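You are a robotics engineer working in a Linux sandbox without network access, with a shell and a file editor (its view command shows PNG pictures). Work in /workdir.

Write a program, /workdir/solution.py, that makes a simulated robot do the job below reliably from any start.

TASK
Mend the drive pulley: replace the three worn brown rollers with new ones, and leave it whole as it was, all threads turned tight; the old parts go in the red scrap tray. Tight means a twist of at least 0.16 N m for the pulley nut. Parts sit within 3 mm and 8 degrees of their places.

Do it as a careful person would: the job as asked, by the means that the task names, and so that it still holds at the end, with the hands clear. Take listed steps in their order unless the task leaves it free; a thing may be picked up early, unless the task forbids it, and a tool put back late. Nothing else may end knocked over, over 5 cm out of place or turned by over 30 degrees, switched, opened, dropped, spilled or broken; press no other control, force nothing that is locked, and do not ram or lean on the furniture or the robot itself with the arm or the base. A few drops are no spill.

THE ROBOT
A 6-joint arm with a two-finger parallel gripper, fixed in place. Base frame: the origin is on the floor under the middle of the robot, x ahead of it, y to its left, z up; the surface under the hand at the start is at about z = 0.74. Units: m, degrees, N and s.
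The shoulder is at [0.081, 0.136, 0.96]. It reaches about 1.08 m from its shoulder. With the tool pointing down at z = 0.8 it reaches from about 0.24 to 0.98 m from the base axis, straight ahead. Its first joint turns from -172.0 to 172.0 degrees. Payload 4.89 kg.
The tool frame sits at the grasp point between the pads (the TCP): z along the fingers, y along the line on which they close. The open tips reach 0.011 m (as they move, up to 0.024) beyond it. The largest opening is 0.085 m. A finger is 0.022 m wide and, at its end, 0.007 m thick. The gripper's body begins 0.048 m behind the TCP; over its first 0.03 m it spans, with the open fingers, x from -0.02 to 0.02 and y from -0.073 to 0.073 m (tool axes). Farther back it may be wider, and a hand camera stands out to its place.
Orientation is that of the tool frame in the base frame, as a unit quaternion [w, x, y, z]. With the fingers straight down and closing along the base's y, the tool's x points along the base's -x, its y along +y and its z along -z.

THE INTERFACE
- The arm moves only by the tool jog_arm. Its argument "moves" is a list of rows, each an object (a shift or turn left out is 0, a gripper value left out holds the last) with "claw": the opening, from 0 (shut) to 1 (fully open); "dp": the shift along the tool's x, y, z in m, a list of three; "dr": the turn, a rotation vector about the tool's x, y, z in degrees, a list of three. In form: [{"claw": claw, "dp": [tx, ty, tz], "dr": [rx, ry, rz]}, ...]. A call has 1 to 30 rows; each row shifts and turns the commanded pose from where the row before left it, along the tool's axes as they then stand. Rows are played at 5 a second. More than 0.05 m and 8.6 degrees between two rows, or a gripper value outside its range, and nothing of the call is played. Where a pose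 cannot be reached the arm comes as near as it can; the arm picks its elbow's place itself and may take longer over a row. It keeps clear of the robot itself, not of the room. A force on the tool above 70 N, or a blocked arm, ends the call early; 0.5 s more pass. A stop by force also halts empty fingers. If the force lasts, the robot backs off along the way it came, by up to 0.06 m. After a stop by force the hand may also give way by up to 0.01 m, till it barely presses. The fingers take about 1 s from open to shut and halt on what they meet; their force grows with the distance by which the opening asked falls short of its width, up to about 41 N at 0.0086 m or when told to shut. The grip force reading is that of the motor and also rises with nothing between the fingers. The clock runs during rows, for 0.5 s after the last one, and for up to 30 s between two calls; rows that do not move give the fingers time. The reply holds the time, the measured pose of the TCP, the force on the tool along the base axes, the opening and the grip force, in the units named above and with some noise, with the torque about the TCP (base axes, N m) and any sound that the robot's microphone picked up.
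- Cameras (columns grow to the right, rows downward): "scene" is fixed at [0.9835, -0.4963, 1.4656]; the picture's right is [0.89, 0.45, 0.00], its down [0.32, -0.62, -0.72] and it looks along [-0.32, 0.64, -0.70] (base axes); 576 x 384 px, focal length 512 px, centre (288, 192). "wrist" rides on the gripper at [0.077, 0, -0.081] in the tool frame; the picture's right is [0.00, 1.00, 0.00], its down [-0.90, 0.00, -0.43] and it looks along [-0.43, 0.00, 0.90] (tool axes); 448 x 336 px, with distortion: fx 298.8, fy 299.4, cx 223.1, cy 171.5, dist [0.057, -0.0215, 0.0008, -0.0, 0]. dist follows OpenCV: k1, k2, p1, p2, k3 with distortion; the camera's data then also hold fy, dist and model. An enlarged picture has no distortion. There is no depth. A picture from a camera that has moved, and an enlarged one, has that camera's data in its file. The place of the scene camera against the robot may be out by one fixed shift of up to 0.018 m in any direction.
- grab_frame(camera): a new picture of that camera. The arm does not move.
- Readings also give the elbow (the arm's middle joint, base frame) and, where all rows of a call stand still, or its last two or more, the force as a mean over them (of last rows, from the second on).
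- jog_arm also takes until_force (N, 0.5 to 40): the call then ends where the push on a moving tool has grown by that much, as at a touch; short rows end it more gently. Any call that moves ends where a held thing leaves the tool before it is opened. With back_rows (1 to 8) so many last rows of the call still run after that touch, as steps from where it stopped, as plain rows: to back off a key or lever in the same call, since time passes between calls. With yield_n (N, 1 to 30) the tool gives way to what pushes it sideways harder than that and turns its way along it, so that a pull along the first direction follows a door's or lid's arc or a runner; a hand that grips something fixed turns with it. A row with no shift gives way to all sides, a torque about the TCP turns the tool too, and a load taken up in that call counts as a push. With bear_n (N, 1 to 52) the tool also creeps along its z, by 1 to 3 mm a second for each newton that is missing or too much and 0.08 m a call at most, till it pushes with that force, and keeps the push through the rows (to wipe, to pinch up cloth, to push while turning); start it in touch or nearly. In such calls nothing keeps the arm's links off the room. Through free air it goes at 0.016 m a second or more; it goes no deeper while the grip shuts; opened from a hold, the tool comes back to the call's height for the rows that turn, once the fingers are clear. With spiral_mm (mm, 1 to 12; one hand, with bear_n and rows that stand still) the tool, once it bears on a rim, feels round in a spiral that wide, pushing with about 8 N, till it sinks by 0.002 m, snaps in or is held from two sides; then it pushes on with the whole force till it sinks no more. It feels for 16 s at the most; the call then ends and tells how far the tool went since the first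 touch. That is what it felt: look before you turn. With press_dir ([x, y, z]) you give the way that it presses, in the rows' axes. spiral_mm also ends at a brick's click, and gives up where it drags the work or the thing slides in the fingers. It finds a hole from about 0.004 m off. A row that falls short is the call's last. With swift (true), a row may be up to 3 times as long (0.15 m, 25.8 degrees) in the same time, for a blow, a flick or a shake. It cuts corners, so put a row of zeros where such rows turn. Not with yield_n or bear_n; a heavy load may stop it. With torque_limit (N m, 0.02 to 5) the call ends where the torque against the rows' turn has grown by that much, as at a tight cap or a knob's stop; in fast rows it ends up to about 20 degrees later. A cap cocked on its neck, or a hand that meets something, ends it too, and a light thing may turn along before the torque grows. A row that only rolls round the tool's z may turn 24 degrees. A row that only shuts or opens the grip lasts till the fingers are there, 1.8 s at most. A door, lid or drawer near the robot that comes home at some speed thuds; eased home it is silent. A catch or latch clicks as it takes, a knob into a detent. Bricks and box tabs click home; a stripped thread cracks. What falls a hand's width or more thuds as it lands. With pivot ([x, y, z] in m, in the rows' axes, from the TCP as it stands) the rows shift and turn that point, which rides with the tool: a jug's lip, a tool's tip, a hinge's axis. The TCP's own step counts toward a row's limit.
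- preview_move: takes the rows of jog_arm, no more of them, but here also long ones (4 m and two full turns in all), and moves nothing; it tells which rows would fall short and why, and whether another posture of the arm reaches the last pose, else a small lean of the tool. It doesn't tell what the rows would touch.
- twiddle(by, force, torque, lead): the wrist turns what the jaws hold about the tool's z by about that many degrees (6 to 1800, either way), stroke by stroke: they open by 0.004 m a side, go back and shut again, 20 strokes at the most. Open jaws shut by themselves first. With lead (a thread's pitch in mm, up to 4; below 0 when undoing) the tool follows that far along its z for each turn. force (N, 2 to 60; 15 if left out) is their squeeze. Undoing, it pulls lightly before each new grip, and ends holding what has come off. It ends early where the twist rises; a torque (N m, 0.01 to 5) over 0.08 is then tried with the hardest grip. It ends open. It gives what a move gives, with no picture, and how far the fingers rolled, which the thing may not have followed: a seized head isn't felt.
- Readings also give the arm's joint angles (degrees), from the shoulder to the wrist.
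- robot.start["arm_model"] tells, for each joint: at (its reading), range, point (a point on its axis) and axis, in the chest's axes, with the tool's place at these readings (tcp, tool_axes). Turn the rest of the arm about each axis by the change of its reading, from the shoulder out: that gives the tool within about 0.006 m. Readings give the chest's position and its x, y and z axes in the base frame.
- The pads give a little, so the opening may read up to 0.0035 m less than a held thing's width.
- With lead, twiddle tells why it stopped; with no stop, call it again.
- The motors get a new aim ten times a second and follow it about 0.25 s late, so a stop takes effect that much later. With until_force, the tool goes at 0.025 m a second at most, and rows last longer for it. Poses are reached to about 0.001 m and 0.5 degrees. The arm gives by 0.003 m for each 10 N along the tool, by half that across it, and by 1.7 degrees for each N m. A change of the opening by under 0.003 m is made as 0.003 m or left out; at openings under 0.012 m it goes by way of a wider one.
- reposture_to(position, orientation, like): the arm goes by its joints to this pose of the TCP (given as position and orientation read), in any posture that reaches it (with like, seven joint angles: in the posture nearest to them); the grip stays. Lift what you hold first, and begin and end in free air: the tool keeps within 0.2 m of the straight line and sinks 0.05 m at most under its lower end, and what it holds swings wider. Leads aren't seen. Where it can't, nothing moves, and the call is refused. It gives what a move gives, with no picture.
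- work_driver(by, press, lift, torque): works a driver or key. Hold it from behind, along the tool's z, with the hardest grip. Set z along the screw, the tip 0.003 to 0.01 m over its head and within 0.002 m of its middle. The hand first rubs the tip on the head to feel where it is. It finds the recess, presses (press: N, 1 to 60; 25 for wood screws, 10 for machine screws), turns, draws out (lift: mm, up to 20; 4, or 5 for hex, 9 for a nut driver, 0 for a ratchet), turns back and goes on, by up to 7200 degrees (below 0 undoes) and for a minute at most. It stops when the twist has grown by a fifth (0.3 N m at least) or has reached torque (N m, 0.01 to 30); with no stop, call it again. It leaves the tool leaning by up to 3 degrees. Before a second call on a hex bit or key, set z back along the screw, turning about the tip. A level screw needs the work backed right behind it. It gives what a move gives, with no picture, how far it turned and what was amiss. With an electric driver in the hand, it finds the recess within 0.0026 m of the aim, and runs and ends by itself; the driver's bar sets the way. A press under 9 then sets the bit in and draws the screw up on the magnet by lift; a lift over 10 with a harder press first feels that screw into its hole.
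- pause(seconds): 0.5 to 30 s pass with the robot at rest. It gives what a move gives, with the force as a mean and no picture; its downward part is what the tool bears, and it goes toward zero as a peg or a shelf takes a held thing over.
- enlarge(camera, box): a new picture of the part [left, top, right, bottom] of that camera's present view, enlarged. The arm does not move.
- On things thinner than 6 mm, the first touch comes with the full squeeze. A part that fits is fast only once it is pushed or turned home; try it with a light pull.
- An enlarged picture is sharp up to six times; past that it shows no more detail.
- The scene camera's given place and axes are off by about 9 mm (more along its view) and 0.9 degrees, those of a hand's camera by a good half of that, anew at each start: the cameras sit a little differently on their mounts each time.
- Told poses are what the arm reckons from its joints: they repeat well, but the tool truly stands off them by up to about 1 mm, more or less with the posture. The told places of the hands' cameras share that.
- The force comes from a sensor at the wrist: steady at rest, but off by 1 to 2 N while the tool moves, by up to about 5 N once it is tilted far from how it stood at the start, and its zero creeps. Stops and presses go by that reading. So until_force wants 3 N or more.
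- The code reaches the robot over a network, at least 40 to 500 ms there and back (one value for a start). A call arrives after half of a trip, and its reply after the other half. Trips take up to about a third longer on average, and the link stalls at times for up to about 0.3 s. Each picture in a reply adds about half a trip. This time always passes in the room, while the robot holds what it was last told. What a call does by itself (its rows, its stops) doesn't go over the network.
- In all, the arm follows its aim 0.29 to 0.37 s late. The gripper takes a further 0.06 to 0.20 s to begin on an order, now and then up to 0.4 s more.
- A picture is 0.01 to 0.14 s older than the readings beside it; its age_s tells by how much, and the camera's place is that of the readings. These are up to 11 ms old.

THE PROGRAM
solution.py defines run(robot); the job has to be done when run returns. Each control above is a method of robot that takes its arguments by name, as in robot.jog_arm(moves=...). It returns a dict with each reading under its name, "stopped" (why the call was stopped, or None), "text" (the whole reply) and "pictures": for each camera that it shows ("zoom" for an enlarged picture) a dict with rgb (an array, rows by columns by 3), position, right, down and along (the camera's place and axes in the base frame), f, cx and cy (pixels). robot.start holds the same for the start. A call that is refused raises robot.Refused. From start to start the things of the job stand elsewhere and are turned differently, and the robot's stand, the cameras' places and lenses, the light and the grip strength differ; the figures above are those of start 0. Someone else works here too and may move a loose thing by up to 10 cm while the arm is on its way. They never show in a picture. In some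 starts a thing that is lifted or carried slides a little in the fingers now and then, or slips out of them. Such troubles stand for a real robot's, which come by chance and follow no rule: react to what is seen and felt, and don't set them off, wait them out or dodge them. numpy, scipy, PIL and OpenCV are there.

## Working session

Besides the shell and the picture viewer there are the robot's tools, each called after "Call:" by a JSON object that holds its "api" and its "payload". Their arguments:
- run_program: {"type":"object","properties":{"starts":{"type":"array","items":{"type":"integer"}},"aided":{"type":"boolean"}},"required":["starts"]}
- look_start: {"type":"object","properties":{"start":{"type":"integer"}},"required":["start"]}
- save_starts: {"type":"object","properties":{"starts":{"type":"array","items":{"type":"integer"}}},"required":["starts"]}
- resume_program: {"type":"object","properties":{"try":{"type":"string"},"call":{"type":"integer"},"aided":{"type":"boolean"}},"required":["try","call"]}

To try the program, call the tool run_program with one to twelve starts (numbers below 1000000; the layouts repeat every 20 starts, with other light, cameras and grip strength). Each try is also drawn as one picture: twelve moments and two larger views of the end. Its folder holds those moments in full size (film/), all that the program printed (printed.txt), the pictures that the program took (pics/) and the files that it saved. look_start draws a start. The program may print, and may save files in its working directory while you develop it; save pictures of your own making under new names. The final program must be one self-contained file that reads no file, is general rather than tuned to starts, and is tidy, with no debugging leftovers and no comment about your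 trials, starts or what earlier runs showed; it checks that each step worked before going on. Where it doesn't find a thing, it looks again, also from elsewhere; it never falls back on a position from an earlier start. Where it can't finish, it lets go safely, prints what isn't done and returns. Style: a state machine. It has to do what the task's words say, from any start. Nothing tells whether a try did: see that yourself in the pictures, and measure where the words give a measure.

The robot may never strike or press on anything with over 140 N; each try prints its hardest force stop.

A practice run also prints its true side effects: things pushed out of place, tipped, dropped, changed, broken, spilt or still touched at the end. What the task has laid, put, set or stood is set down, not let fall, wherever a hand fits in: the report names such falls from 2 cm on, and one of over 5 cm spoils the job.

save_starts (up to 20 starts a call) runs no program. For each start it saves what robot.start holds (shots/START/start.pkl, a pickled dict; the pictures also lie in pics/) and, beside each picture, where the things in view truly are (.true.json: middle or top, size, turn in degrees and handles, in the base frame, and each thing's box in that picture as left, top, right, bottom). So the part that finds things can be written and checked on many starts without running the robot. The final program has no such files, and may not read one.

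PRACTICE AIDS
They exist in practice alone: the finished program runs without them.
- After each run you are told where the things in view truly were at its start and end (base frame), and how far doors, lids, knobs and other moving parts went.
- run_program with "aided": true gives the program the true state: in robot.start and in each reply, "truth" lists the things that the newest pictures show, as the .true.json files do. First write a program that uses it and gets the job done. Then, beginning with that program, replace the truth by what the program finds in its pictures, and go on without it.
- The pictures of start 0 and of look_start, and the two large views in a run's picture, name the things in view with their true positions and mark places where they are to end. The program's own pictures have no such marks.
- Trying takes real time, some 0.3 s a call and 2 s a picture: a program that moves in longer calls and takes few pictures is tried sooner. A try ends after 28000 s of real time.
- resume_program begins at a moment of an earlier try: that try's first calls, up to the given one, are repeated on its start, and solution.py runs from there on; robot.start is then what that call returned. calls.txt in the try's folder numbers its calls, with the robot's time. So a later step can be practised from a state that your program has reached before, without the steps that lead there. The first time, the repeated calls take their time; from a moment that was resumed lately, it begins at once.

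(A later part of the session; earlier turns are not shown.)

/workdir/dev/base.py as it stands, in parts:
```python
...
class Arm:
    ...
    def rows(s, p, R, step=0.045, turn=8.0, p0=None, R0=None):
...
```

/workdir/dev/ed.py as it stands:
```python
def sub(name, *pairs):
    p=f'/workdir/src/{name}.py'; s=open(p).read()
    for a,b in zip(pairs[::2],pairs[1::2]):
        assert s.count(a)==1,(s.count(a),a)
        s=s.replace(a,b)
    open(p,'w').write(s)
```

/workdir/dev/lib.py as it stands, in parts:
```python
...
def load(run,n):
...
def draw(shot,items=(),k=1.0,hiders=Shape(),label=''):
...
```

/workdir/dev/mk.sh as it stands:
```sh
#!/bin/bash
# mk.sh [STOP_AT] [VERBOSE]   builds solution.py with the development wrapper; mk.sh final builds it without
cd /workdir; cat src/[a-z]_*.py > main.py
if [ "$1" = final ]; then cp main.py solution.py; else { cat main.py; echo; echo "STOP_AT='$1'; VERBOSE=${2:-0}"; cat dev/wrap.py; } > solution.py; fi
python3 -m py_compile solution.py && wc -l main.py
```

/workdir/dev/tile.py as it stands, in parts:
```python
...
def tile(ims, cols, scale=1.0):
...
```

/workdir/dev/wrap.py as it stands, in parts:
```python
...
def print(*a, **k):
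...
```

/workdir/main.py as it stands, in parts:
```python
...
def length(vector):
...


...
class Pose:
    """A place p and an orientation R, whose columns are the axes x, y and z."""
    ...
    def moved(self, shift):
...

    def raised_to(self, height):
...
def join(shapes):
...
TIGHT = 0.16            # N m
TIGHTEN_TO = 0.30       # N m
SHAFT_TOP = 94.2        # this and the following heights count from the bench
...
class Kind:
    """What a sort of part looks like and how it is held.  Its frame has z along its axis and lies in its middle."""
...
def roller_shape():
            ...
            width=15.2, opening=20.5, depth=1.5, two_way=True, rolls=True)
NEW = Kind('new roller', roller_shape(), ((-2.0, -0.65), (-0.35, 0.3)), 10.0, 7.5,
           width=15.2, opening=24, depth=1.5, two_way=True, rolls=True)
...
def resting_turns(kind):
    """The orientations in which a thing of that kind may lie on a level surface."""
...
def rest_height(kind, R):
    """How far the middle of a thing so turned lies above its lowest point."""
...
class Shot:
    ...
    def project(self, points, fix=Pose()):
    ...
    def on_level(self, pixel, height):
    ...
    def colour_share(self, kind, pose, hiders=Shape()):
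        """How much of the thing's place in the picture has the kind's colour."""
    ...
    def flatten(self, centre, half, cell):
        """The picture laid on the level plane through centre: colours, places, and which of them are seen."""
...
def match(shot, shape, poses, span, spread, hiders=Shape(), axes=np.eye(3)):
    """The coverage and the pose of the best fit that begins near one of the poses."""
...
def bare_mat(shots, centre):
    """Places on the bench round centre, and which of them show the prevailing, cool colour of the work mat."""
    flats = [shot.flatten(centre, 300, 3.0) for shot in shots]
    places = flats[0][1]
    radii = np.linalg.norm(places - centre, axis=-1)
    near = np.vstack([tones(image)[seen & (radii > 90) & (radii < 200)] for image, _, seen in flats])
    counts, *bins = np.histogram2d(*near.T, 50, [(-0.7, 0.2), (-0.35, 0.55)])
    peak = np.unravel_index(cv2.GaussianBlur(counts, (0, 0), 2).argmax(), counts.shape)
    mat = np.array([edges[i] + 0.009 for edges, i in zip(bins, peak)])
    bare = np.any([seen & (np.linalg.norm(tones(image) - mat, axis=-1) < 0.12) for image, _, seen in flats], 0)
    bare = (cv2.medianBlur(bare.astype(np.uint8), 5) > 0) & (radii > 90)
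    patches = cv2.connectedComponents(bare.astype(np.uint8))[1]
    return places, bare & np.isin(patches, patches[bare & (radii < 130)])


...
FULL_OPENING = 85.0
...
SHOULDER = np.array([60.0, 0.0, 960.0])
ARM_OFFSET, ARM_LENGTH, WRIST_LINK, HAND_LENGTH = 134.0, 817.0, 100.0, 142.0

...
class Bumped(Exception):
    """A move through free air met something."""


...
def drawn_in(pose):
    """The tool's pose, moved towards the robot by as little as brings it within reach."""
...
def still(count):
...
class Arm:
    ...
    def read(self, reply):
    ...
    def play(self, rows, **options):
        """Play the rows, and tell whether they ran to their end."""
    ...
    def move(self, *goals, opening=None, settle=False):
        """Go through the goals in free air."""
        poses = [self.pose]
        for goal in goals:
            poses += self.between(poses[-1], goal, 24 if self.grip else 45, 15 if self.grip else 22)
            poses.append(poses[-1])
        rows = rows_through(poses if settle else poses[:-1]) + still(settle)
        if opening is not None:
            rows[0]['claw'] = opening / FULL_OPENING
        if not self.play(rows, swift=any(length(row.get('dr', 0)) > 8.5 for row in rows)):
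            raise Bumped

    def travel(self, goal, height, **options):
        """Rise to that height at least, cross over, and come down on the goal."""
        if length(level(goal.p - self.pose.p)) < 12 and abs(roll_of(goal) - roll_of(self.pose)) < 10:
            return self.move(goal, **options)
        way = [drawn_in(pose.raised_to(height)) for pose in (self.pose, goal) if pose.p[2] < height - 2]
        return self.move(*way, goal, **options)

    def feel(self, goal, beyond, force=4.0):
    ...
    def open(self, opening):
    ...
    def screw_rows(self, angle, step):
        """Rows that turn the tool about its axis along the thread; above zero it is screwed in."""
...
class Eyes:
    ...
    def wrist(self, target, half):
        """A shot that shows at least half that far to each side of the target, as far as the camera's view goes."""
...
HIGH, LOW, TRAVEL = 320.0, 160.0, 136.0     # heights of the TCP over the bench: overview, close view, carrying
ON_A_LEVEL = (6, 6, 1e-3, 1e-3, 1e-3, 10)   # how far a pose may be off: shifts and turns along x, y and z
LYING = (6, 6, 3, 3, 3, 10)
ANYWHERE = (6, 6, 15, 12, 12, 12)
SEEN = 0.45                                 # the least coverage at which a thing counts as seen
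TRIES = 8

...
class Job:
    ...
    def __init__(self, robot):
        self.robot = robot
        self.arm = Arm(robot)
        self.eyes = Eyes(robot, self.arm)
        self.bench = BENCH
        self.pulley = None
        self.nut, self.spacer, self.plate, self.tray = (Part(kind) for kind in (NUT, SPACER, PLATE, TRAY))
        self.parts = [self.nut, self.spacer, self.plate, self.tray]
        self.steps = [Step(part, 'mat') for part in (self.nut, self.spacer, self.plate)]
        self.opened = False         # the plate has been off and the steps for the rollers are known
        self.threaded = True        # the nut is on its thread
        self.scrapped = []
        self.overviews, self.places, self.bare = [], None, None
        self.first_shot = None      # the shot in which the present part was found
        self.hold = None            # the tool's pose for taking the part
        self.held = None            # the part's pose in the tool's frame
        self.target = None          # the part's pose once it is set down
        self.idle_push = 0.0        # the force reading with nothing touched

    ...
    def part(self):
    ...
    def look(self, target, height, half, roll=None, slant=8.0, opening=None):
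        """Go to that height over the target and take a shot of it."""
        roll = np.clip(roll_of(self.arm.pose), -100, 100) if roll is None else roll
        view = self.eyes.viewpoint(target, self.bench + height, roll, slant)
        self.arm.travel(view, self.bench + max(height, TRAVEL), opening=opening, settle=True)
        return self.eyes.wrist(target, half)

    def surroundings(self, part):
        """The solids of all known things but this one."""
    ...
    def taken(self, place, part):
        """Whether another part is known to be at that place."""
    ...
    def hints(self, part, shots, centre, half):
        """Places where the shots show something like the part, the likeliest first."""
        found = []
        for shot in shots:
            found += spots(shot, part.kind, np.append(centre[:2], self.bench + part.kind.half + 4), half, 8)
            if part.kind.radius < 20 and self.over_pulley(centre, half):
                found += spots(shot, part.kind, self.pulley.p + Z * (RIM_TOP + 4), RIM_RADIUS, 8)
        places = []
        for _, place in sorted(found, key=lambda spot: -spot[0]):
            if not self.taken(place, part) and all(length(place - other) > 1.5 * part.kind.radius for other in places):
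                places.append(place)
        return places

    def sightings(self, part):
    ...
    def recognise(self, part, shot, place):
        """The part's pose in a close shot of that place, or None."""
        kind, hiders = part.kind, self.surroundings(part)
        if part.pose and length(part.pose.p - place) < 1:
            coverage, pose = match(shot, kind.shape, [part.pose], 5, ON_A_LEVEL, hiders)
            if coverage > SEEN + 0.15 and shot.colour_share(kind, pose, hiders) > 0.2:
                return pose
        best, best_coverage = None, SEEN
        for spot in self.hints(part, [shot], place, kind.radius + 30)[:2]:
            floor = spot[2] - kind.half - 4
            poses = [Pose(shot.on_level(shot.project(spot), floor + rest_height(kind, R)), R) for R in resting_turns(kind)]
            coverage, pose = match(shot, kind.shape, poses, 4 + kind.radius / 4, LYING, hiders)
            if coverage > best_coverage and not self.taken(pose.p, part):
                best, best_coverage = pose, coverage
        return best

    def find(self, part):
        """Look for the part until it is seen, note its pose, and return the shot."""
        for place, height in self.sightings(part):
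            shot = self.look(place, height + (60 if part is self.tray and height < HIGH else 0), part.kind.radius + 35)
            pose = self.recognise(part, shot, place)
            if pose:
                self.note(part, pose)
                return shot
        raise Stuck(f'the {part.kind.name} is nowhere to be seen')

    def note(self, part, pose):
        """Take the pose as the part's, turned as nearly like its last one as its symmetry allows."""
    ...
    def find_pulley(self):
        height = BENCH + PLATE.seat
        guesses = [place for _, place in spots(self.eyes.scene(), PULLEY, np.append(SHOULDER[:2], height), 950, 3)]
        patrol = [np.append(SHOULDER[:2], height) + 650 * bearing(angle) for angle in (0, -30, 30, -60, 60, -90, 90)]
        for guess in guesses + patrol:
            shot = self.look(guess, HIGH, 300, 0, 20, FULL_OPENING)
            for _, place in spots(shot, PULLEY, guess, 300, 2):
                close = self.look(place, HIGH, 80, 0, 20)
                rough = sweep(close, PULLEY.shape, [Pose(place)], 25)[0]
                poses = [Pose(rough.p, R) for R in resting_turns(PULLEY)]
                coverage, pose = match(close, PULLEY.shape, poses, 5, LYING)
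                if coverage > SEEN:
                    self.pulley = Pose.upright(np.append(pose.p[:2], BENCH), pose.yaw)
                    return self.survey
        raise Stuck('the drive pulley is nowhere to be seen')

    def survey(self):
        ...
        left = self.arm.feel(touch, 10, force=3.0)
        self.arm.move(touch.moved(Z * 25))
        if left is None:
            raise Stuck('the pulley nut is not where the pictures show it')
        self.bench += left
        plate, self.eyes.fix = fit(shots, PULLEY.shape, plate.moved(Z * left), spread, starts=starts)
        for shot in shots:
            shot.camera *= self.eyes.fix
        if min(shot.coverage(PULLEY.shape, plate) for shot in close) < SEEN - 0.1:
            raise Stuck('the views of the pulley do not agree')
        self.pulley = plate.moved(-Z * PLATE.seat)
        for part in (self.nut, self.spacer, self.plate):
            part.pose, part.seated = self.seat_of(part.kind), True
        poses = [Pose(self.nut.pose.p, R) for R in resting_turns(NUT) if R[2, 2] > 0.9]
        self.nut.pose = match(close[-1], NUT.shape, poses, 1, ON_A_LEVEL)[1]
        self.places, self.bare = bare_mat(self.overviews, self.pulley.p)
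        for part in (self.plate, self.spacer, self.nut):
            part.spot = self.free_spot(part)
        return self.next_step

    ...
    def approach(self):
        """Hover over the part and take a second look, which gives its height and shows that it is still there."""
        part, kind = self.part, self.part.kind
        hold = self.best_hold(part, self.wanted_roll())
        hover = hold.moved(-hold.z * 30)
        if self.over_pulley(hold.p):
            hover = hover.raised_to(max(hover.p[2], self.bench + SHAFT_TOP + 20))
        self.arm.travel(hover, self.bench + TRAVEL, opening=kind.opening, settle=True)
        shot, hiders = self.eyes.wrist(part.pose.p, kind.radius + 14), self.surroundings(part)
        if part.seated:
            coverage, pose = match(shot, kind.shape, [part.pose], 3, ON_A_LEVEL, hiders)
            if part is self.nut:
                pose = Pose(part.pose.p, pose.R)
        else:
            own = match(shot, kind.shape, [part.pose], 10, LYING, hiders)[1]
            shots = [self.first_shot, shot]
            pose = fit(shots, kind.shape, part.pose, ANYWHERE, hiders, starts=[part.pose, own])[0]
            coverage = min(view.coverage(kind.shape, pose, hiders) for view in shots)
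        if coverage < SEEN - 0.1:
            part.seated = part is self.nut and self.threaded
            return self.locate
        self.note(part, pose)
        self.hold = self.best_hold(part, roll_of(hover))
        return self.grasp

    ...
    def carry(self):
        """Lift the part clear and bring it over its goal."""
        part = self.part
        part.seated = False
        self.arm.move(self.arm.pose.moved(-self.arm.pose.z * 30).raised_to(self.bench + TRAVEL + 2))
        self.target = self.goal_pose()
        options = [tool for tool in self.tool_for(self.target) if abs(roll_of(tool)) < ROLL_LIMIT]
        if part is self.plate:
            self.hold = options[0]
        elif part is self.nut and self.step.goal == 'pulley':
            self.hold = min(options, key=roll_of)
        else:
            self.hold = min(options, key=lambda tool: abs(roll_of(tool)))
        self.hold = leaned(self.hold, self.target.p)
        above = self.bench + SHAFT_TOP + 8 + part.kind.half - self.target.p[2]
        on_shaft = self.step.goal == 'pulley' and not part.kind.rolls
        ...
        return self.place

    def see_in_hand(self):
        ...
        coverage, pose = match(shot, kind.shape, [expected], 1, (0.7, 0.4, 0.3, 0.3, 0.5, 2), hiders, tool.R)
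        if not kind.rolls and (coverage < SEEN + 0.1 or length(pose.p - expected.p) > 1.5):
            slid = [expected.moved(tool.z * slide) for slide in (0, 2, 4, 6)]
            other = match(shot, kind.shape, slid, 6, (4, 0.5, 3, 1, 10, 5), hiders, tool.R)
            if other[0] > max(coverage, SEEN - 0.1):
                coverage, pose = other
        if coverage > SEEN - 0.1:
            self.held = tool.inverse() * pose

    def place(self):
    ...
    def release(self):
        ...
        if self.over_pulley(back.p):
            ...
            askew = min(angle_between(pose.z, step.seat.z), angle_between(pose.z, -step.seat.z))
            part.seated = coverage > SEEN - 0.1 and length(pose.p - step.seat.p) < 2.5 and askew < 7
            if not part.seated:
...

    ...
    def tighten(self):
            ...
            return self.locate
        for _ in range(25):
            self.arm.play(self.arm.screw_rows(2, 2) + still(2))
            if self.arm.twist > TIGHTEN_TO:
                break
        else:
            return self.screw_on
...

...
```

```bash
cd /workdir/dev; cp -r ../src ../src_v012; python3 - <<'E'
from ed import sub
sub('b_parts',
"NEW = Kind('new roller', roller_shape(), ((-2.0, -0.65), (-0.35, 0.3))", "NEW = Kind('new roller', roller_shape(), ((-2.0, -0.5), (-0.35, 0.2))")
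sub('c_vision',
"flats = [shot.flatten(centre, 300, 3.0) for shot in shots]", "flats = [shot.flatten(centre, 390, 3.0) for shot in shots]")
sub('d_robot',
"134.0, 817.0, 100.0, 142.0", "134.0, 817.0, 100.0, 242.0",
'"""A move through free air met something."""', '"""A move through free air met something or fell short."""',
"""        if opening is not None:
            rows[0]['claw'] = opening / FULL_OPENING
        if not self.play(rows, swift=any(length(row.get('dr', 0)) > 8.5 for row in rows)):
            raise Bumped
""", """        if opening is not None and not self.grip:
            rows[0]['claw'] = opening / FULL_OPENING
        whole = self.play(rows, swift=any(length(row.get('dr', 0)) > 8.5 for row in rows))
        if not whole or length(self.pose.p - goals[-1].p) > 10:
            raise Bumped
""",
"""        way = [drawn_in(pose.raised_to(height)) for pose in (self.pose, goal) if pose.p[2] < height - 2]
        return self.move(*way, goal, **options)
""", """        heights = sorted({height, max(height, self.pose.p[2] - 30, goal.p[2] - 30)})
        up, down = ([drawn_in(pose.raised_to(z)) for z in heights if pose.p[2] < z - 2] for pose in (self.pose, goal))
        return self.move(*up, *down[::-1], goal, **options)
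""")
sub('e_job',
"SEEN = 0.45                                 # the least coverage at which a thing counts as seen\n",
"FAINT, SEEN, SURE = 0.4, 0.65, 0.8           # coverages: of a thing just where it is expected, elsewhere, beyond doubt\n",
"self.overviews, self.places, self.bare = [], None, None", "self.overviews, self.places, self.bare, self.mat = [], None, None, None",
"self.arm.travel(view, self.bench + max(height, TRAVEL), opening=opening, settle=True)", "self.arm.travel(view, self.bench + TRAVEL, opening=opening, settle=True)",
"""            if not self.taken(place, part) and all(length(place - other) > 1.5 * part.kind.radius for other in places):
                places.append(place)
""", """            new = all(length(place - other) > 1.5 * part.kind.radius for other in places)
            if new and not self.taken(place, part) and cv2.pointPolygonTest(self.mat, tuple(place[:2]), True) > -75:
                places.append(place)
""",
"""        \"\"\"The part's pose in a close shot of that place, or None.\"\"\"
        kind, hiders = part.kind, self.surroundings(part)
        if part.pose and length(part.pose.p - place) < 1:
            coverage, pose = match(shot, kind.shape, [part.pose], 5, ON_A_LEVEL, hiders)
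            if coverage > SEEN + 0.15 and shot.colour_share(kind, pose, hiders) > 0.2:
                return pose
        best, best_coverage = None, SEEN
        for spot in self.hints(part, [shot], place, kind.radius + 30)[:2]:
            floor = spot[2] - kind.half - 4
            poses = [Pose(shot.on_level(shot.project(spot), floor + rest_height(kind, R)), R) for R in resting_turns(kind)]
            coverage, pose = match(shot, kind.shape, poses, 4 + kind.radius / 4, LYING, hiders)
            if coverage > best_coverage and not self.taken(pose.p, part):
                best, best_coverage = pose, coverage
        return best
""", """        \"\"\"Coverage, pose and shot for each thing near that place that may be the part.\"\"\"
        kind, hiders = part.kind, self.surroundings(part)
        if part.pose and length(part.pose.p - place) < 1:
            yield *match(shot, kind.shape, [part.pose], 5, ON_A_LEVEL, hiders), shot
        for spot in self.hints(part, [shot], place, kind.radius + 30)[:2]:
            close = self.eyes.wrist(spot, 1.4 * kind.radius + 10)
            floor = spot[2] - kind.half - 4
            poses = [Pose(close.on_level(close.project(spot), floor + rest_height(kind, R)), R) for R in resting_turns(kind)]
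            yield *match(close, kind.shape, poses, 4 + kind.radius / 4, LYING, hiders), close
""",
"""            pose = self.recognise(part, shot, place)
            if pose:
                self.note(part, pose)
                return shot
        raise""", """            found = []
            for coverage, pose, close in self.recognise(part, shot, place):
                if close.colour_share(part.kind, pose) > 0.15 and not self.taken(pose.p, part):
                    found.append((coverage, pose, close))
                    if coverage > SURE:
                        break
            coverage, pose, close = max(found, key=lambda result: result[0], default=(0, None, None))
            if coverage > SEEN:
                self.note(part, pose)
                return close
        raise""",
"""                if coverage > SEEN:
                    self.pulley""", """                if coverage > FAINT:
                    self.pulley""",
"for shot in close) < SEEN - 0.1:", "for shot in close) < FAINT:",
"""        self.places, self.bare = bare_mat(self.overviews, self.pulley.p)
""", """        self.places, self.bare = bare_mat(self.overviews, self.pulley.p)
        self.mat = cv2.convexHull(np.vstack([self.places[self.bare], self.pulley.p])[:, :2].astype(np.float32))
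""",
"""        if coverage < SEEN - 0.1:
            part.seated = part is""", """        if coverage < (FAINT if part.seated else SEEN - 0.1):
            part.seated = part is""",
"self.arm.move(self.arm.pose.moved(-self.arm.pose.z * 30).raised_to(self.bench + TRAVEL + 2))",
"self.arm.move(drawn_in(self.arm.pose.moved(-self.arm.pose.z * 30).raised_to(self.bench + TRAVEL + 2)))",
"(coverage < SEEN + 0.1 or length", "(coverage < SEEN or length",
"if other[0] > max(coverage, SEEN - 0.1):", "if other[0] > max(coverage, FAINT):",
"""        if coverage > SEEN - 0.1:
            self.held""", """        if coverage > FAINT:
            self.held""",
"""        if coverage > SEEN - 0.1:
            self.note(part, pose)""", """        if coverage > FAINT:
            self.note(part, pose)""",
"part.seated = coverage > SEEN - 0.1 and", "part.seated = coverage > FAINT and",
"""        for _ in range(25):
            self.arm.play(self.arm.screw_rows(2, 2) + still(2))
            if self.arm.twist > TIGHTEN_TO:
                break
""", """        twists = [0.0, 0.0]
        for _ in range(18):
            self.arm.play(self.arm.screw_rows(3, 3) + still(2))
            twists.append(self.arm.twist)
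            cammed = self.arm.width > self.arm.grip + 1.0
            if min(twists[-2:]) > (1.3 * TIGHT if cammed else TIGHTEN_TO):
                break
""")
sub('b_parts', "TIGHTEN_TO = 0.30 ", "TIGHTEN_TO = 0.28 ")
E
./mk.sh none 1
```

```text
1275 main.py
```

Call:
{"api": "run_program", "payload": {"starts": [8,2,3,4,5,6], "aided": true}}

```text
start 8: the program ran to its end; ended at 587 s after 279 calls; force stops 0; side effects: none; picture: runs/014_start8/film.png
truly, at the start (base frame, m): new blue roller middle [0.525, -0.357, 0.756], turned 150.0 degrees; new blue roller middle [0.503, -0.395, 0.756], turned 150.0 degrees; new blue roller middle [0.481, -0.433, 0.756], turned 150.0 degrees; white roller middle [0.468, -0.585, 0.786], turned -150.0 degrees; ramp plate middle [0.495, -0.57, 0.804], turned -90.0 degrees; spacer ring middle [0.495, -0.57, 0.817], turned -90.0 degrees; pulley nut middle [0.495, -0.57, 0.829], turned -90.0 degrees; worn brown roller middle [0.468, -0.554, 0.786], turned 150.0 degrees; red scrap tray top [0.561, -0.747, 0.744], turned -89.0 degrees
truly, at the end (base frame, m): ramp plate middle [0.495, -0.57, 0.804], turned -91.0 degrees; spacer ring middle [0.495, -0.569, 0.817], turned -92.0 degrees; pulley nut middle [0.495, -0.57, 0.829], turned -37.0 degrees; worn brown roller middle [0.543, -0.779, 0.754], turned -66.0 degrees; worn brown roller middle [0.543, -0.719, 0.754], turned 115.0 degrees; worn brown roller middle [0.579, -0.716, 0.754], turned 117.0 degrees; red scrap tray top [0.561, -0.747, 0.744], turned -89.0 degrees; roller board middle [0.581, -0.44, 0.745], turned -120.0 degrees; red scrap tray middle [0.561, -0.747, 0.754], turned -89.0 degrees; brass thumb nut middle [0.578,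 -0.247, 0.764], turned -90.0 degrees; brass thumb nut middle [0.578, -0.197, 0.764], turned -90.0 degrees
Done: the worn rollers are in the tray, the new ones are in, and the nut is tight.
END t 587.1 bench 740.02 calls 279

start 2: the program ran to its end; ended at 578 s after 283 calls; force stops 0; side effects: none; picture: runs/014_start2/film.png
truly, at the start (base frame, m): new blue roller middle [0.557, -0.354, 0.756], turned -176.0 degrees; new blue roller middle [0.56, -0.398, 0.756], turned -176.0 degrees; new blue roller middle [0.563, -0.442, 0.756], turned -176.0 degrees; ramp plate middle [0.545, -0.57, 0.804], turned -90.0 degrees; spacer ring middle [0.545, -0.57, 0.817], turned -90.0 degrees; pulley nut middle [0.545, -0.57, 0.829], turned -90.0 degrees; red scrap tray top [0.596, -0.742, 0.744], turned -117.0 degrees; brass thumb nut middle [0.628, -0.247, 0.764], turned -90.0 degrees; brass thumb nut middle [0.628, -0.197, 0.764], turned -90.0 degrees; brass thumb nut middle [0.628, -0.147, 0.764], turned -90.0 degrees; pressure gauge middle [0.721, -0.18, 0.77], turned -90.0 degrees; brass thumb nut middle [0.678, -0.147, 0.764], turned -90.0 degrees; yellow air inlet middle [0.721, -0.24, 0.766], turned -90.0 degrees; nut board middle [0.673, -0.196, 0.748], turned -90.0 degrees; roller board middle [0.649, -0.391, 0.745], turned -86.0 degrees; blue test plate middle [0.823, -0.193, 0.754], turned -90.0 degrees
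truly, at the end (base frame, m): ramp plate middle [0.545, -0.57, 0.804], turned -91.0 degrees; spacer ring middle [0.545, -0.57, 0.817], turned -78.0 degrees; pulley nut middle [0.545, -0.57, 0.829], turned 62.0 degrees; worn brown roller middle [0.564, -0.759, 0.754], turned -65.0 degrees; worn brown roller middle [0.597, -0.707, 0.754], turned -61.0 degrees; worn brown roller middle [0.581, -0.735, 0.754], turned 117.0 degrees; red scrap tray top [0.596, -0.742, 0.744], turned -117.0 degrees; red scrap tray middle [0.596, -0.742, 0.754], turned -117.0 degrees; roller board middle [0.649, -0.391, 0.745], turned -86.0 degrees; brass thumb nut middle [0.628, -0.247, 0.764], turned -90.0 degrees; brass thumb nut middle [0.628, -0.197, 0.764], turned -90.0 degrees
Done: the worn rollers are in the tray, the new ones are in, and the nut is tight.
END t 578.1 bench 740.12 calls 283

start 3: the program ran to its end; ended at 487 s after 262 calls; force stops 0; side effects: none; picture: runs/014_start3/film.png
truly, at the start (base frame, m): new blue roller middle [0.591, -0.255, 0.756], turned -180.0 degrees; new blue roller middle [0.591, -0.299, 0.756], turned -180.0 degrees; new blue roller middle [0.591, -0.343, 0.756], turned -180.0 degrees; white roller middle [0.468, -0.436, 0.786], turned -150.0 degrees; ramp plate middle [0.495, -0.42, 0.804], turned -90.0 degrees; spacer ring middle [0.495, -0.42, 0.817], turned -90.0 degrees; pulley nut middle [0.495, -0.42, 0.829], turned -90.0 degrees; worn brown roller middle [0.495, -0.451, 0.786], turned -90.0 degrees; red scrap tray top [0.541, -0.565, 0.744], turned -74.0 degrees; roller board middle [0.68, -0.299, 0.745], turned -90.0 degrees; brass thumb nut middle [0.578, -0.097, 0.764], turned -90.0 degrees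; red scrap tray middle [0.541, -0.565, 0.754], turned -74.0 degrees; brass thumb nut middle [0.578, -0.047, 0.764], turned -90.0 degrees; yellow air inlet middle [0.671, -0.09, 0.766], turned -90.0 degrees; nut board middle [0.623, -0.046, 0.748], turned -90.0 degrees; pressure gauge middle [0.671, -0.03, 0.77], turned -90.0 degrees
truly, at the end (base frame, m): new blue roller middle [0.495, -0.452, 0.786], turned 90.0 degrees; white roller middle [0.468, -0.436, 0.786], turned -150.0 degrees; ramp plate middle [0.494, -0.42, 0.804], turned -90.0 degrees; spacer ring middle [0.495, -0.419, 0.817], turned -92.0 degrees; pulley nut middle [0.495, -0.42, 0.829], turned 66.0 degrees; worn brown roller middle [0.556, -0.558, 0.754], turned -59.0 degrees; worn brown roller middle [0.516, -0.541, 0.754], turned -61.0 degrees; worn brown roller middle [0.548, -0.528, 0.754], turned 122.0 degrees; red scrap tray top [0.541, -0.565, 0.744], turned -74.0 degrees; red scrap tray middle [0.541, -0.565, 0.754], turned -74.0 degrees; roller board middle [0.68, -0.299, 0.745], turned -90.0 degrees; brass thumb nut middle [0.578, -0.097, 0.764], turned -90.0 degrees; yellow air inlet middle [0.671, -0.09, 0.766], turned -90.0 degrees; brass thumb nut middle [0.578, -0.047, 0.764], turned -90.0 degrees
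Done: the worn rollers are in the tray, the new ones are in, and the nut is tight.
END t 486.5 bench 739.22 calls 262

start 4: the program ran to its end; ended at 31 s after 20 calls; force stops 0; side effects: none; picture: runs/014_start4/film.png
truly, at the start (base frame, m): new blue roller middle [0.708, -0.349, 0.756], turned 149.0 degrees; new blue roller middle [0.685, -0.386, 0.756], turned 149.0 degrees; new blue roller middle [0.662, -0.424, 0.756], turned 149.0 degrees; white roller middle [0.645, -0.539, 0.786], turned 90.0 degrees; ramp plate middle [0.645, -0.57, 0.804], turned -90.0 degrees; spacer ring middle [0.645, -0.57, 0.817], turned -90.0 degrees; pulley nut middle [0.645, -0.57, 0.829], turned -90.0 degrees; red scrap tray top [0.617, -0.768, 0.744], turned -68.0 degrees; brass thumb nut middle [0.728, -0.147, 0.764], turned -90.0 degrees; brass thumb nut middle [0.728, -0.197, 0.764], turned -90.0 degrees; brass thumb nut middle [0.728, -0.247, 0.764], turned -90.0 degrees; brass thumb nut middle [0.778, -0.147, 0.764], turned -90.0 degrees; pressure gauge middle [0.821, -0.18, 0.77], turned -90.0 degrees; nut board middle [0.773, -0.196, 0.748], turned -90.0 degrees
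truly, at the end (base frame, m): new blue roller middle [0.708, -0.349, 0.756], turned 149.0 degrees; new blue roller middle [0.685, -0.386, 0.756], turned 149.0 degrees; new blue roller middle [0.662, -0.424, 0.756], turned 149.0 degrees; white roller middle [0.645, -0.539, 0.786], turned 90.0 degrees; ramp plate middle [0.645, -0.57, 0.804], turned -90.0 degrees; spacer ring middle [0.645, -0.57, 0.817], turned -90.0 degrees; pulley nut middle [0.645, -0.57, 0.829], turned -90.0 degrees; red scrap tray top [0.617, -0.768, 0.744], turned -68.0 degrees; roller board middle [0.762, -0.433, 0.745], turned -121.0 degrees; red scrap tray middle [0.617, -0.768, 0.754], turned -68.0 degrees; brass thumb nut middle [0.728, -0.247, 0.764], turned -90.0 degrees; yellow air inlet middle [0.821, -0.24, 0.766], turned -90.0 degrees; brass thumb nut middle [0.728, -0.197, 0.764], turned -90.0 degrees; nut board middle [0.773, -0.196, 0.748], turned -90.0 degrees; pressure gauge middle [0.821, -0.18, 0.77], turned -90.0 degrees; brass thumb nut middle [0.728, -0.147, 0.764], turned -90.0 degrees
Not finished: no room on the mat for the ramp plate. Still to do: pulley nut to the mat; spacer ring to the mat; ramp plate to the mat
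END t 31.0 bench 739.82 calls 20

start 5: the program ran to its end; ended at 514 s after 271 calls; force stops 0; side effects: none; picture: runs/014_start5/film.png
truly, at the start (base frame, m): new blue roller middle [0.568, -0.173, 0.756], turned 163.0 degrees; new blue roller middle [0.555, -0.216, 0.756], turned 163.0 degrees; new blue roller middle [0.542, -0.258, 0.756], turned 163.0 degrees; ramp plate middle [0.545, -0.37, 0.804], turned -90.0 degrees; spacer ring middle [0.545, -0.37, 0.817], turned -90.0 degrees; pulley nut middle [0.545, -0.37, 0.829], turned -90.0 degrees; red scrap tray top [0.478, -0.52, 0.744], turned -54.0 degrees; red scrap tray middle [0.478, -0.52, 0.754], turned -54.0 degrees; roller board middle [0.641, -0.242, 0.745], turned -107.0 degrees
truly, at the end (base frame, m): ramp plate middle [0.545, -0.37, 0.804], turned -91.0 degrees; spacer ring middle [0.544, -0.369, 0.817], turned -92.0 degrees; pulley nut middle [0.545, -0.37, 0.829], turned 65.0 degrees; worn brown roller middle [0.495, -0.512, 0.754], turned -61.0 degrees; worn brown roller middle [0.447, -0.506, 0.754], turned -65.0 degrees; worn brown roller middle [0.473, -0.482, 0.754], turned 119.0 degrees; red scrap tray top [0.478, -0.52, 0.744], turned -54.0 degrees; red scrap tray middle [0.478, -0.52, 0.754], turned -54.0 degrees; roller board middle [0.641, -0.242, 0.745], turned -107.0 degrees; yellow air inlet middle [0.721, -0.04, 0.766], turned -90.0 degrees; drive pulley leaflet middle [0.978, -0.387, 0.873], turned -89.0 degrees
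Done: the worn rollers are in the tray, the new ones are in, and the nut is tight.
END t 513.8 bench 739.92 calls 271

start 6: the program ran to its end; ended at 503 s after 269 calls; force stops 0; side effects: none; picture: runs/014_start6/film.png
truly, at the start (base frame, m): new blue roller middle [0.753, -0.405, 0.756], turned -170.0 degrees; new blue roller middle [0.76, -0.448, 0.756], turned -170.0 degrees; new blue roller middle [0.768, -0.491, 0.756], turned -170.0 degrees; ramp plate middle [0.645, -0.52, 0.804], turned -90.0 degrees; spacer ring middle [0.645, -0.52, 0.817], turned -90.0 degrees; pulley nut middle [0.645, -0.52, 0.829], turned -90.0 degrees; red scrap tray top [0.594, -0.358, 0.744], turned -59.0 degrees; brass thumb nut middle [0.728, -0.147, 0.764], turned -90.0 degrees; brass thumb nut middle [0.728, -0.097, 0.764], turned -90.0 degrees; brass thumb nut middle [0.728, -0.197, 0.764], turned -90.0 degrees; brass thumb nut middle [0.778, -0.097, 0.764], turned -90.0 degrees; pressure gauge middle [0.821, -0.13, 0.77], turned -90.0 degrees; nut board middle [0.773, -0.146, 0.748], turned -90.0 degrees; yellow air inlet middle [0.821, -0.19, 0.766], turned -90.0 degrees; red scrap tray middle [0.594, -0.358, 0.754], turned -59.0 degrees
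truly, at the end (base frame, m): ramp plate middle [0.645, -0.52, 0.804], turned -91.0 degrees; spacer ring middle [0.645, -0.521, 0.817], turned -92.0 degrees; pulley nut middle [0.645, -0.52, 0.829], turned 63.0 degrees; worn brown roller middle [0.577, -0.366, 0.754], turned -47.0 degrees; worn brown roller middle [0.561, -0.339, 0.754], turned -47.0 degrees; worn brown roller middle [0.594, -0.323, 0.754], turned 137.0 degrees; red scrap tray top [0.594, -0.358, 0.744], turned -59.0 degrees; red scrap tray middle [0.594, -0.358, 0.754], turned -59.0 degrees; roller board middle [0.849, -0.433, 0.745], turned -80.0 degrees; brass thumb nut middle [0.728, -0.197, 0.764], turned -90.0 degrees; yellow air inlet middle [0.821, -0.19, 0.766], turned -90.0 degrees
Done: the worn rollers are in the tray, the new ones are in, and the nut is tight.
END t 503.2 bench 739.32 calls 269
```

```bash
cd /workdir; cat > dev/stat.py <<'E'
import sys,re,glob,collections,numpy as np
C=collections.defaultdict(list)
for d in sorted(sum((glob.glob(f'/workdir/runs/{p}_*') for p in sys.argv[1:]),[])):
    L=open(d+'/log.txt').read().split('\n'); st=''; n=collections.Counter(); notes=[]
    for l in L:
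        m=re.match(r'(\d+)s c(\d+) ([A-Z_]+) (.*?) w ',l)
        if m: st=m[3]; n[st]+=1; step=m[4]
        m=re.match(r'\s+s(\d+) (.*?) cov ([\d.]+)',l)
        if m:
            C[(m[2],st)].append(float(m[3]))
            if float(m[3])<0.7: notes.append(f's{m[1]} {st} {m[2]} {m[3]}')
        m=re.match(r'\s+feel left (\S+)',l)
        if m and st in('GRASP',) and m[1]!='None': notes.append(f'{st} {step} left {m[1]}')
        if m and st in('PLACE','START_NUT') and (m[1]=='None' or abs(float(m[1]))>1.5): notes.append(f'{st} {step} left {m[1]}')
        if 'SOUND' in l: notes.append(l.strip()[:70])
    print(d[14:],{k.lower():v for k,v in n.items() if k in('LOCATE','GRASP','CARRY','UNSCREW','START_NUT','SCREW_ON','TIGHTEN','AFTER_SLIP','AFTER_BUMP')},'|','; '.join(notes)[:700])
for k,v in sorted(C.items()): print(k,len(v),np.percentile(v,[0,10,50]).round(2))
E
python3 dev/stat.py 014; python3 -c "
import cv2,numpy as np
ims=[cv2.imread(f'/workdir/runs/014_start{s}/bare.png') for s in (8,2,3,4,5,6)]
cv2.imwrite('/tmp/a.png',np.vstack([np.hstack([np.pad(i,((2,2),(2,2),(0,0)),constant_values=128) for i in ims[k:k+3]]) for k in (0,3)]))"
```

```text
014_start2 {'locate': 15, 'grasp': 13, 'unscrew': 8, 'carry': 12, 'start_nut': 1, 'screw_on': 7, 'tighten': 1} | GRASP worn roller to the tray left 7.4; s184 PLACE new roller 0.67; PLACE new roller to the pulley left -1.6; s205 APPROACH spacer ring 0.08; s207 LOCATE spacer ring 0.02; s208 LOCATE spacer ring 0.14
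014_start3 {'locate': 12, 'grasp': 12, 'unscrew': 8, 'carry': 12, 'start_nut': 1, 'screw_on': 7, 'tighten': 1} | s146 PLACE new roller 0.67; s160 PLACE new roller 0.67; s176 PLACE new roller 0.67
014_start4 {} | s9 SURVEY drive pulley 0.57; s11 SURVEY drive pulley 0.48
014_start5 {'locate': 14, 'grasp': 13, 'unscrew': 8, 'carry': 12, 'start_nut': 1, 'screw_on': 7, 'tighten': 1} | s114 APPROACH worn roller 0.53; GRASP worn roller to the tray left 8.2; s164 PLACE new roller 0.67; s180 PLACE new roller 0.67
014_start6 {'locate': 13, 'grasp': 13, 'unscrew': 8, 'carry': 12, 'start_nut': 1, 'screw_on': 7, 'tighten': 1} | GRASP worn roller to the tray left 7.2; s164 PLACE new roller 0.67; PLACE new roller to the pulley left 6.6
014_start8 {'locate': 14, 'grasp': 13, 'unscrew': 8, 'carry': 12, 'start_nut': 1, 'screw_on': 7, 'tighten': 1} | s11 SURVEY drive pulley 0.58; GRASP worn roller to the tray left 7.8; s151 PLACE new roller 0.67; s165 PLACE new roller 0.67; PLACE new roller to the pulley left -1.6; s213 APPROACH pulley nut 0.16; s215 LOCATE pulley nut 0.04; s216 LOCATE pulley nut 0.22; s217 LOCATE pulley nut 0.27; START_NUT pulley nut to the pulley left 1.9
('drive pulley', 'FIND_PULLEY') 6 [0.92 0.93 0.94]
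('drive pulley', 'SURVEY') 36 [0.48 0.75 0.92]
('new roller', 'APPROACH') 16 [0.81 0.9  0.96]
('new roller', 'LOCATE') 16 [0.76 0.78 0.88]
('new roller', 'PLACE') 15 [0.67 0.67 0.67]
('new roller', 'RELEASE') 15 [0.84 0.9  0.98]
('pulley nut', 'APPROACH') 12 [0.16 0.92 1.  ]
('pulley nut', 'LOCATE') 10 [0.04 0.2  0.9 ]
('pulley nut', 'PLACE') 5 [0.96 0.97 0.98]
('pulley nut', 'RELEASE') 5 [0.93 0.95 1.  ]
('pulley nut', 'SURVEY') 6 [0.89 0.9  0.93]
('ramp plate', 'APPROACH') 10 [0.92 0.92 0.94]
('ramp plate', 'LOCATE') 5 [0.97 0.97 0.97]
('ramp plate', 'PLACE') 5 [0.92 0.92 0.94]
('ramp plate', 'RELEASE') 10 [0.91 0.91 0.96]
('scrap tray', 'CARRY') 16 [0.76 0.8  0.94]
('scrap tray', 'INSPECT') 5 [0.72 0.8  0.96]
('spacer ring', 'APPROACH') 11 [0.08 0.87 0.96]
('spacer ring', 'LOCATE') 8 [0.02 0.1  0.92]
('spacer ring', 'PLACE') 5 [0.91 0.92 0.95]
('spacer ring', 'RELEASE') 10 [0.9  0.91 0.98]
('worn roller', 'APPROACH') 19 [0.53 0.91 1.  ]
('worn roller', 'RELEASE') 15 [0.76 0.79 0.92]
```

View /tmp/a.png

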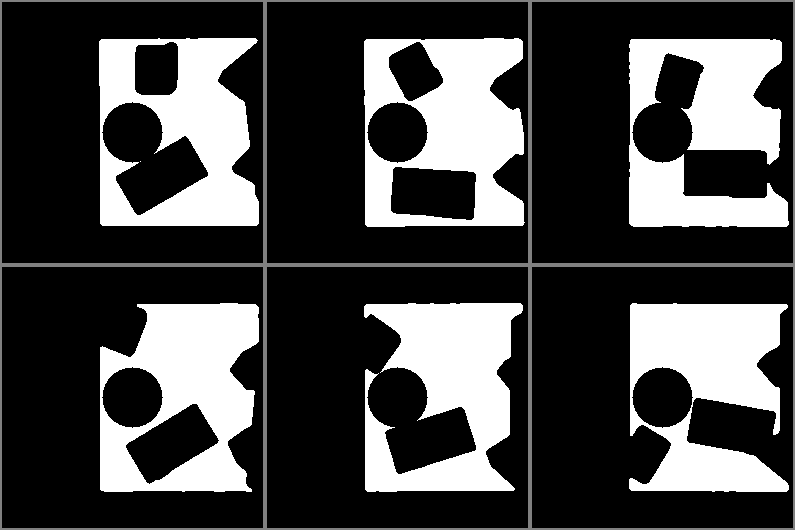

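```bash
cd /workdir/dev; python3 - <<'E'
from lib import *
ims=[draw(load('014_start4',n),k=1) for n in (7,13,15)]
ims+=[draw(load('014_start2',n),k=1) for n in (205,207)]+[draw(load('014_start8',213),k=1)]
cv2.imwrite('/tmp/a.png',tile(ims,3,0.8))
E
grep -n "s205 " -B8 -A28 ../runs/014_start2/log.txt | grep -v jog | cut -c1-170; grep -n "s213 " -B3 -A32 ../runs/014_start8/log.txt | grep -v jog| cut -c1-170
```

```text
299-    s201 ramp plate cov 0.96 at[546.0 -568.8 803.8] d[-0.2 0.2 0.0] yaw 29.8 axis[-0.00 -0.00 1.00] err[1.0 1.2 -0.2] yaw -90 tilt 0
300-403s c201 LOCATE spacer ring to the pulley w 37.2 z 859.3 roll 0 F -0.7 T -0.01
302-    s203 spacer ring cov 0.97 at[498.9 -701.2 746.1] d[0.3 -0.3 -0.0] yaw 29.8 axis[-0.00 0.02 1.00] err[0.9 0.8 0.1] yaw -88 tilt 0
303-406s c203 APPROACH spacer ring to the pulley w 37.2 z 875.4 roll 0 F -0.3 T -0.01
305:    s205 spacer ring cov 0.08 at[488.7 -700.2 746.1] d[-10.3 1.0 -0.1] yaw 29.8 axis[-0.00 0.02 1.00] err[16.7 -50.2 0.1] yaw -76 tilt 0
306-    joint at[499.3 -702.1 739.6] yaw 29.8 axis[-0.03 0.08 1.00] err[27.3 -52.1 -6.4] yaw -76 tilt 0 cov[1.00 0.03]
307-409s c205 LOCATE spacer ring to the pulley w 34.3 z 797.3 roll -7 F -0.8 T 0.0
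309-    s207 spacer ring cov 0.02 at[500.4 -703.1 746.1] d[1.4 -1.9 0.0] yaw 29.8 axis[-0.00 0.02 1.00] err[28.4 -53.1 0.1] yaw -76 tilt 0
310-    s208 spacer ring cov 0.14 at[529.6 -726.1 751.1] d[-4.4 0.5 5.0] yaw -31.4 axis[-0.85 0.52 -0.00] err[57.6 -76.1 5.1] yaw -76 tilt 0
313-    s213 spacer ring cov 0.92 at[472.9 -650.0 744.8] d[0.8 -0.1 -1.3] yaw 0.0 axis[0.01 -0.01 1.00] err[0.9 0.0 -1.2] yaw -76 tilt 0
314-419s c213 APPROACH spacer ring to the pulley w 85.2 z 1060.5 roll 0 F -0.8 T -0.02
316-    s215 spacer ring cov 0.96 at[473.4 -650.3 745.3] d[0.4 -0.3 0.4] yaw 0.0 axis[0.02 -0.01 1.00] err[1.4 -0.3 -0.7] yaw -76 tilt 0
317-    joint at[473.1 -649.9 746.0] yaw 0.0 axis[-0.00 0.02 1.00] err[1.1 0.1 0.0] yaw -76 tilt 0 cov[0.91 0.97]
318-423s c215 GRASP spacer ring to the pulley w 34.0 z 795.1 roll -8 F -0.5 T 0.0
320-    feel left None off[-0.6 -0.2 0.6] F 0.5
322-429s c217 CARRY spacer ring to the pulley w 21.1 z 767.6 roll -8 F 1.9 T 0.0
325-434s c219 PLACE spacer ring to the pulley w 21.1 z 869.3 roll -0 F -0.5 T -0.01
326-    s220 spacer ring cov 0.91 at[546.0 -569.2 847.7] d[0.1 0.1 -0.0] yaw 0.4 axis[-0.00 0.00 1.00] err[1.0 0.8 -0.3] yaw -75 tilt 1
328-    feel left 0.2 off[0.3 -0.5 0.2] F -0.4
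329-438s c221 RELEASE spacer ring to the pulley w 21.1 z 838.9 roll 0 F -0.4 T -0.01
332-    s224 spacer ring cov 0.91 at[545.9 -569.3 817.1] d[-0.3 0.3 -0.0] yaw -0.0 axis[0.00 0.01 1.00] err[0.9 0.7 0.1] yaw -76 tilt 0
333-440s c224 LOCATE pulley nut to the pulley w 30.4 z 870.8 roll 0 F -1.0 T -0.02
317-    s211 pulley nut cov 0.93 at[430.1 -468.3 746.5] d[0.8 -0.3 -0.0] yaw 72.6 axis[-0.00 -0.00 1.00] err[1.1 -0.3 0.5] yaw -47 tilt 0
318-435s c211 APPROACH pulley nut to the pulley w 30.8 z 876.7 roll -4 F 0.1 T 0.02
320:    s213 pulley nut cov 0.16 at[433.3 -466.9 745.8] d[3.1 1.5 -0.7] yaw 72.3 axis[-0.00 -0.00 1.00] err[30.3 -77.9 -0.2] yaw -44 tilt 0
321-    joint at[430.2 -468.4 746.8] yaw 72.2 axis[-0.01 0.02 1.00] err[27.2 -79.4 0.8] yaw -44 tilt 0 cov[0.92 0.12]
322-438s c213 LOCATE pulley nut to the pulley w 30.8 z 797.6 roll 13 F 0.5 T 0.03
324-    s215 pulley nut cov 0.04 at[427.6 -471.7 746.5] d[-2.6 -3.4 0.0] yaw 73.2 axis[-0.00 -0.00 1.00] err[24.6 -82.7 0.5] yaw -44 tilt 0
325-    s216 pulley nut cov 0.22 at[451.8 -485.4 752.9] d[-0.8 -2.2 6.4] yaw 165.4 axis[0.95 -0.27 -0.18] err[48.8 -96.4 6.9] yaw -44 tilt 0
326-    s217 pulley nut cov 0.27 at[452.8 -449.3 752.9] d[2.2 5.3 6.4] yaw 59.2 axis[-0.50 -0.84 -0.20] err[49.8 -60.3 6.9] yaw -44 tilt 0
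329-    s222 pulley nut cov 0.84 at[403.5 -389.8 745.9] d[1.1 -1.0 -0.7] yaw 15.6 axis[-0.02 0.02 1.00] err[0.5 -0.8 -0.1] yaw -44 tilt 0
330-449s c222 APPROACH pulley nut to the pulley w 85.1 z 1060.1 roll 0 F 0.0 T 0.03
332-    s224 pulley nut cov 0.99 at[403.1 -389.9 745.7] d[-0.4 -0.1 -0.2] yaw 75.3 axis[-0.01 0.02 1.00] err[0.1 -0.9 -0.3] yaw -44 tilt 0
333-    joint at[403.1 -390.0 745.6] yaw 75.7 axis[-0.01 0.02 1.00] err[0.1 -1.0 -0.4] yaw -44 tilt 0 cov[0.65 0.99]
334-454s c224 GRASP pulley nut to the pulley w 31.9 z 797.2 roll 11 F 0.1 T 0.01
336-    feel left None off[-0.2 -0.3 -0.4] F 0.3
338-459s c226 CARRY pulley nut to the pulley w 18.8 z 766.8 roll 11 F 0.5 T 0.02
341-465s c228 PLACE pulley nut to the pulley w 18.8 z 868.6 roll -123 F -0.1 T 0.02
342-    s229 pulley nut cov 0.98 at[495.9 -570.7 847.4] d[-0.1 0.0 -0.1] yaw -150.0 axis[0.00 0.00 1.00] err[0.9 1.3 -0.6] yaw 90 tilt 1
343-465s c229 START_NUT pulley nut to the pulley w 18.8 z 868.6 roll -123 F -0.1 T 0.02
345-    feel left -1.0 off[-0.2 0.8 -1.0] F 0.1
352-    feel left 1.9 off[-0.2 0.3 1.9] F 0.1
```

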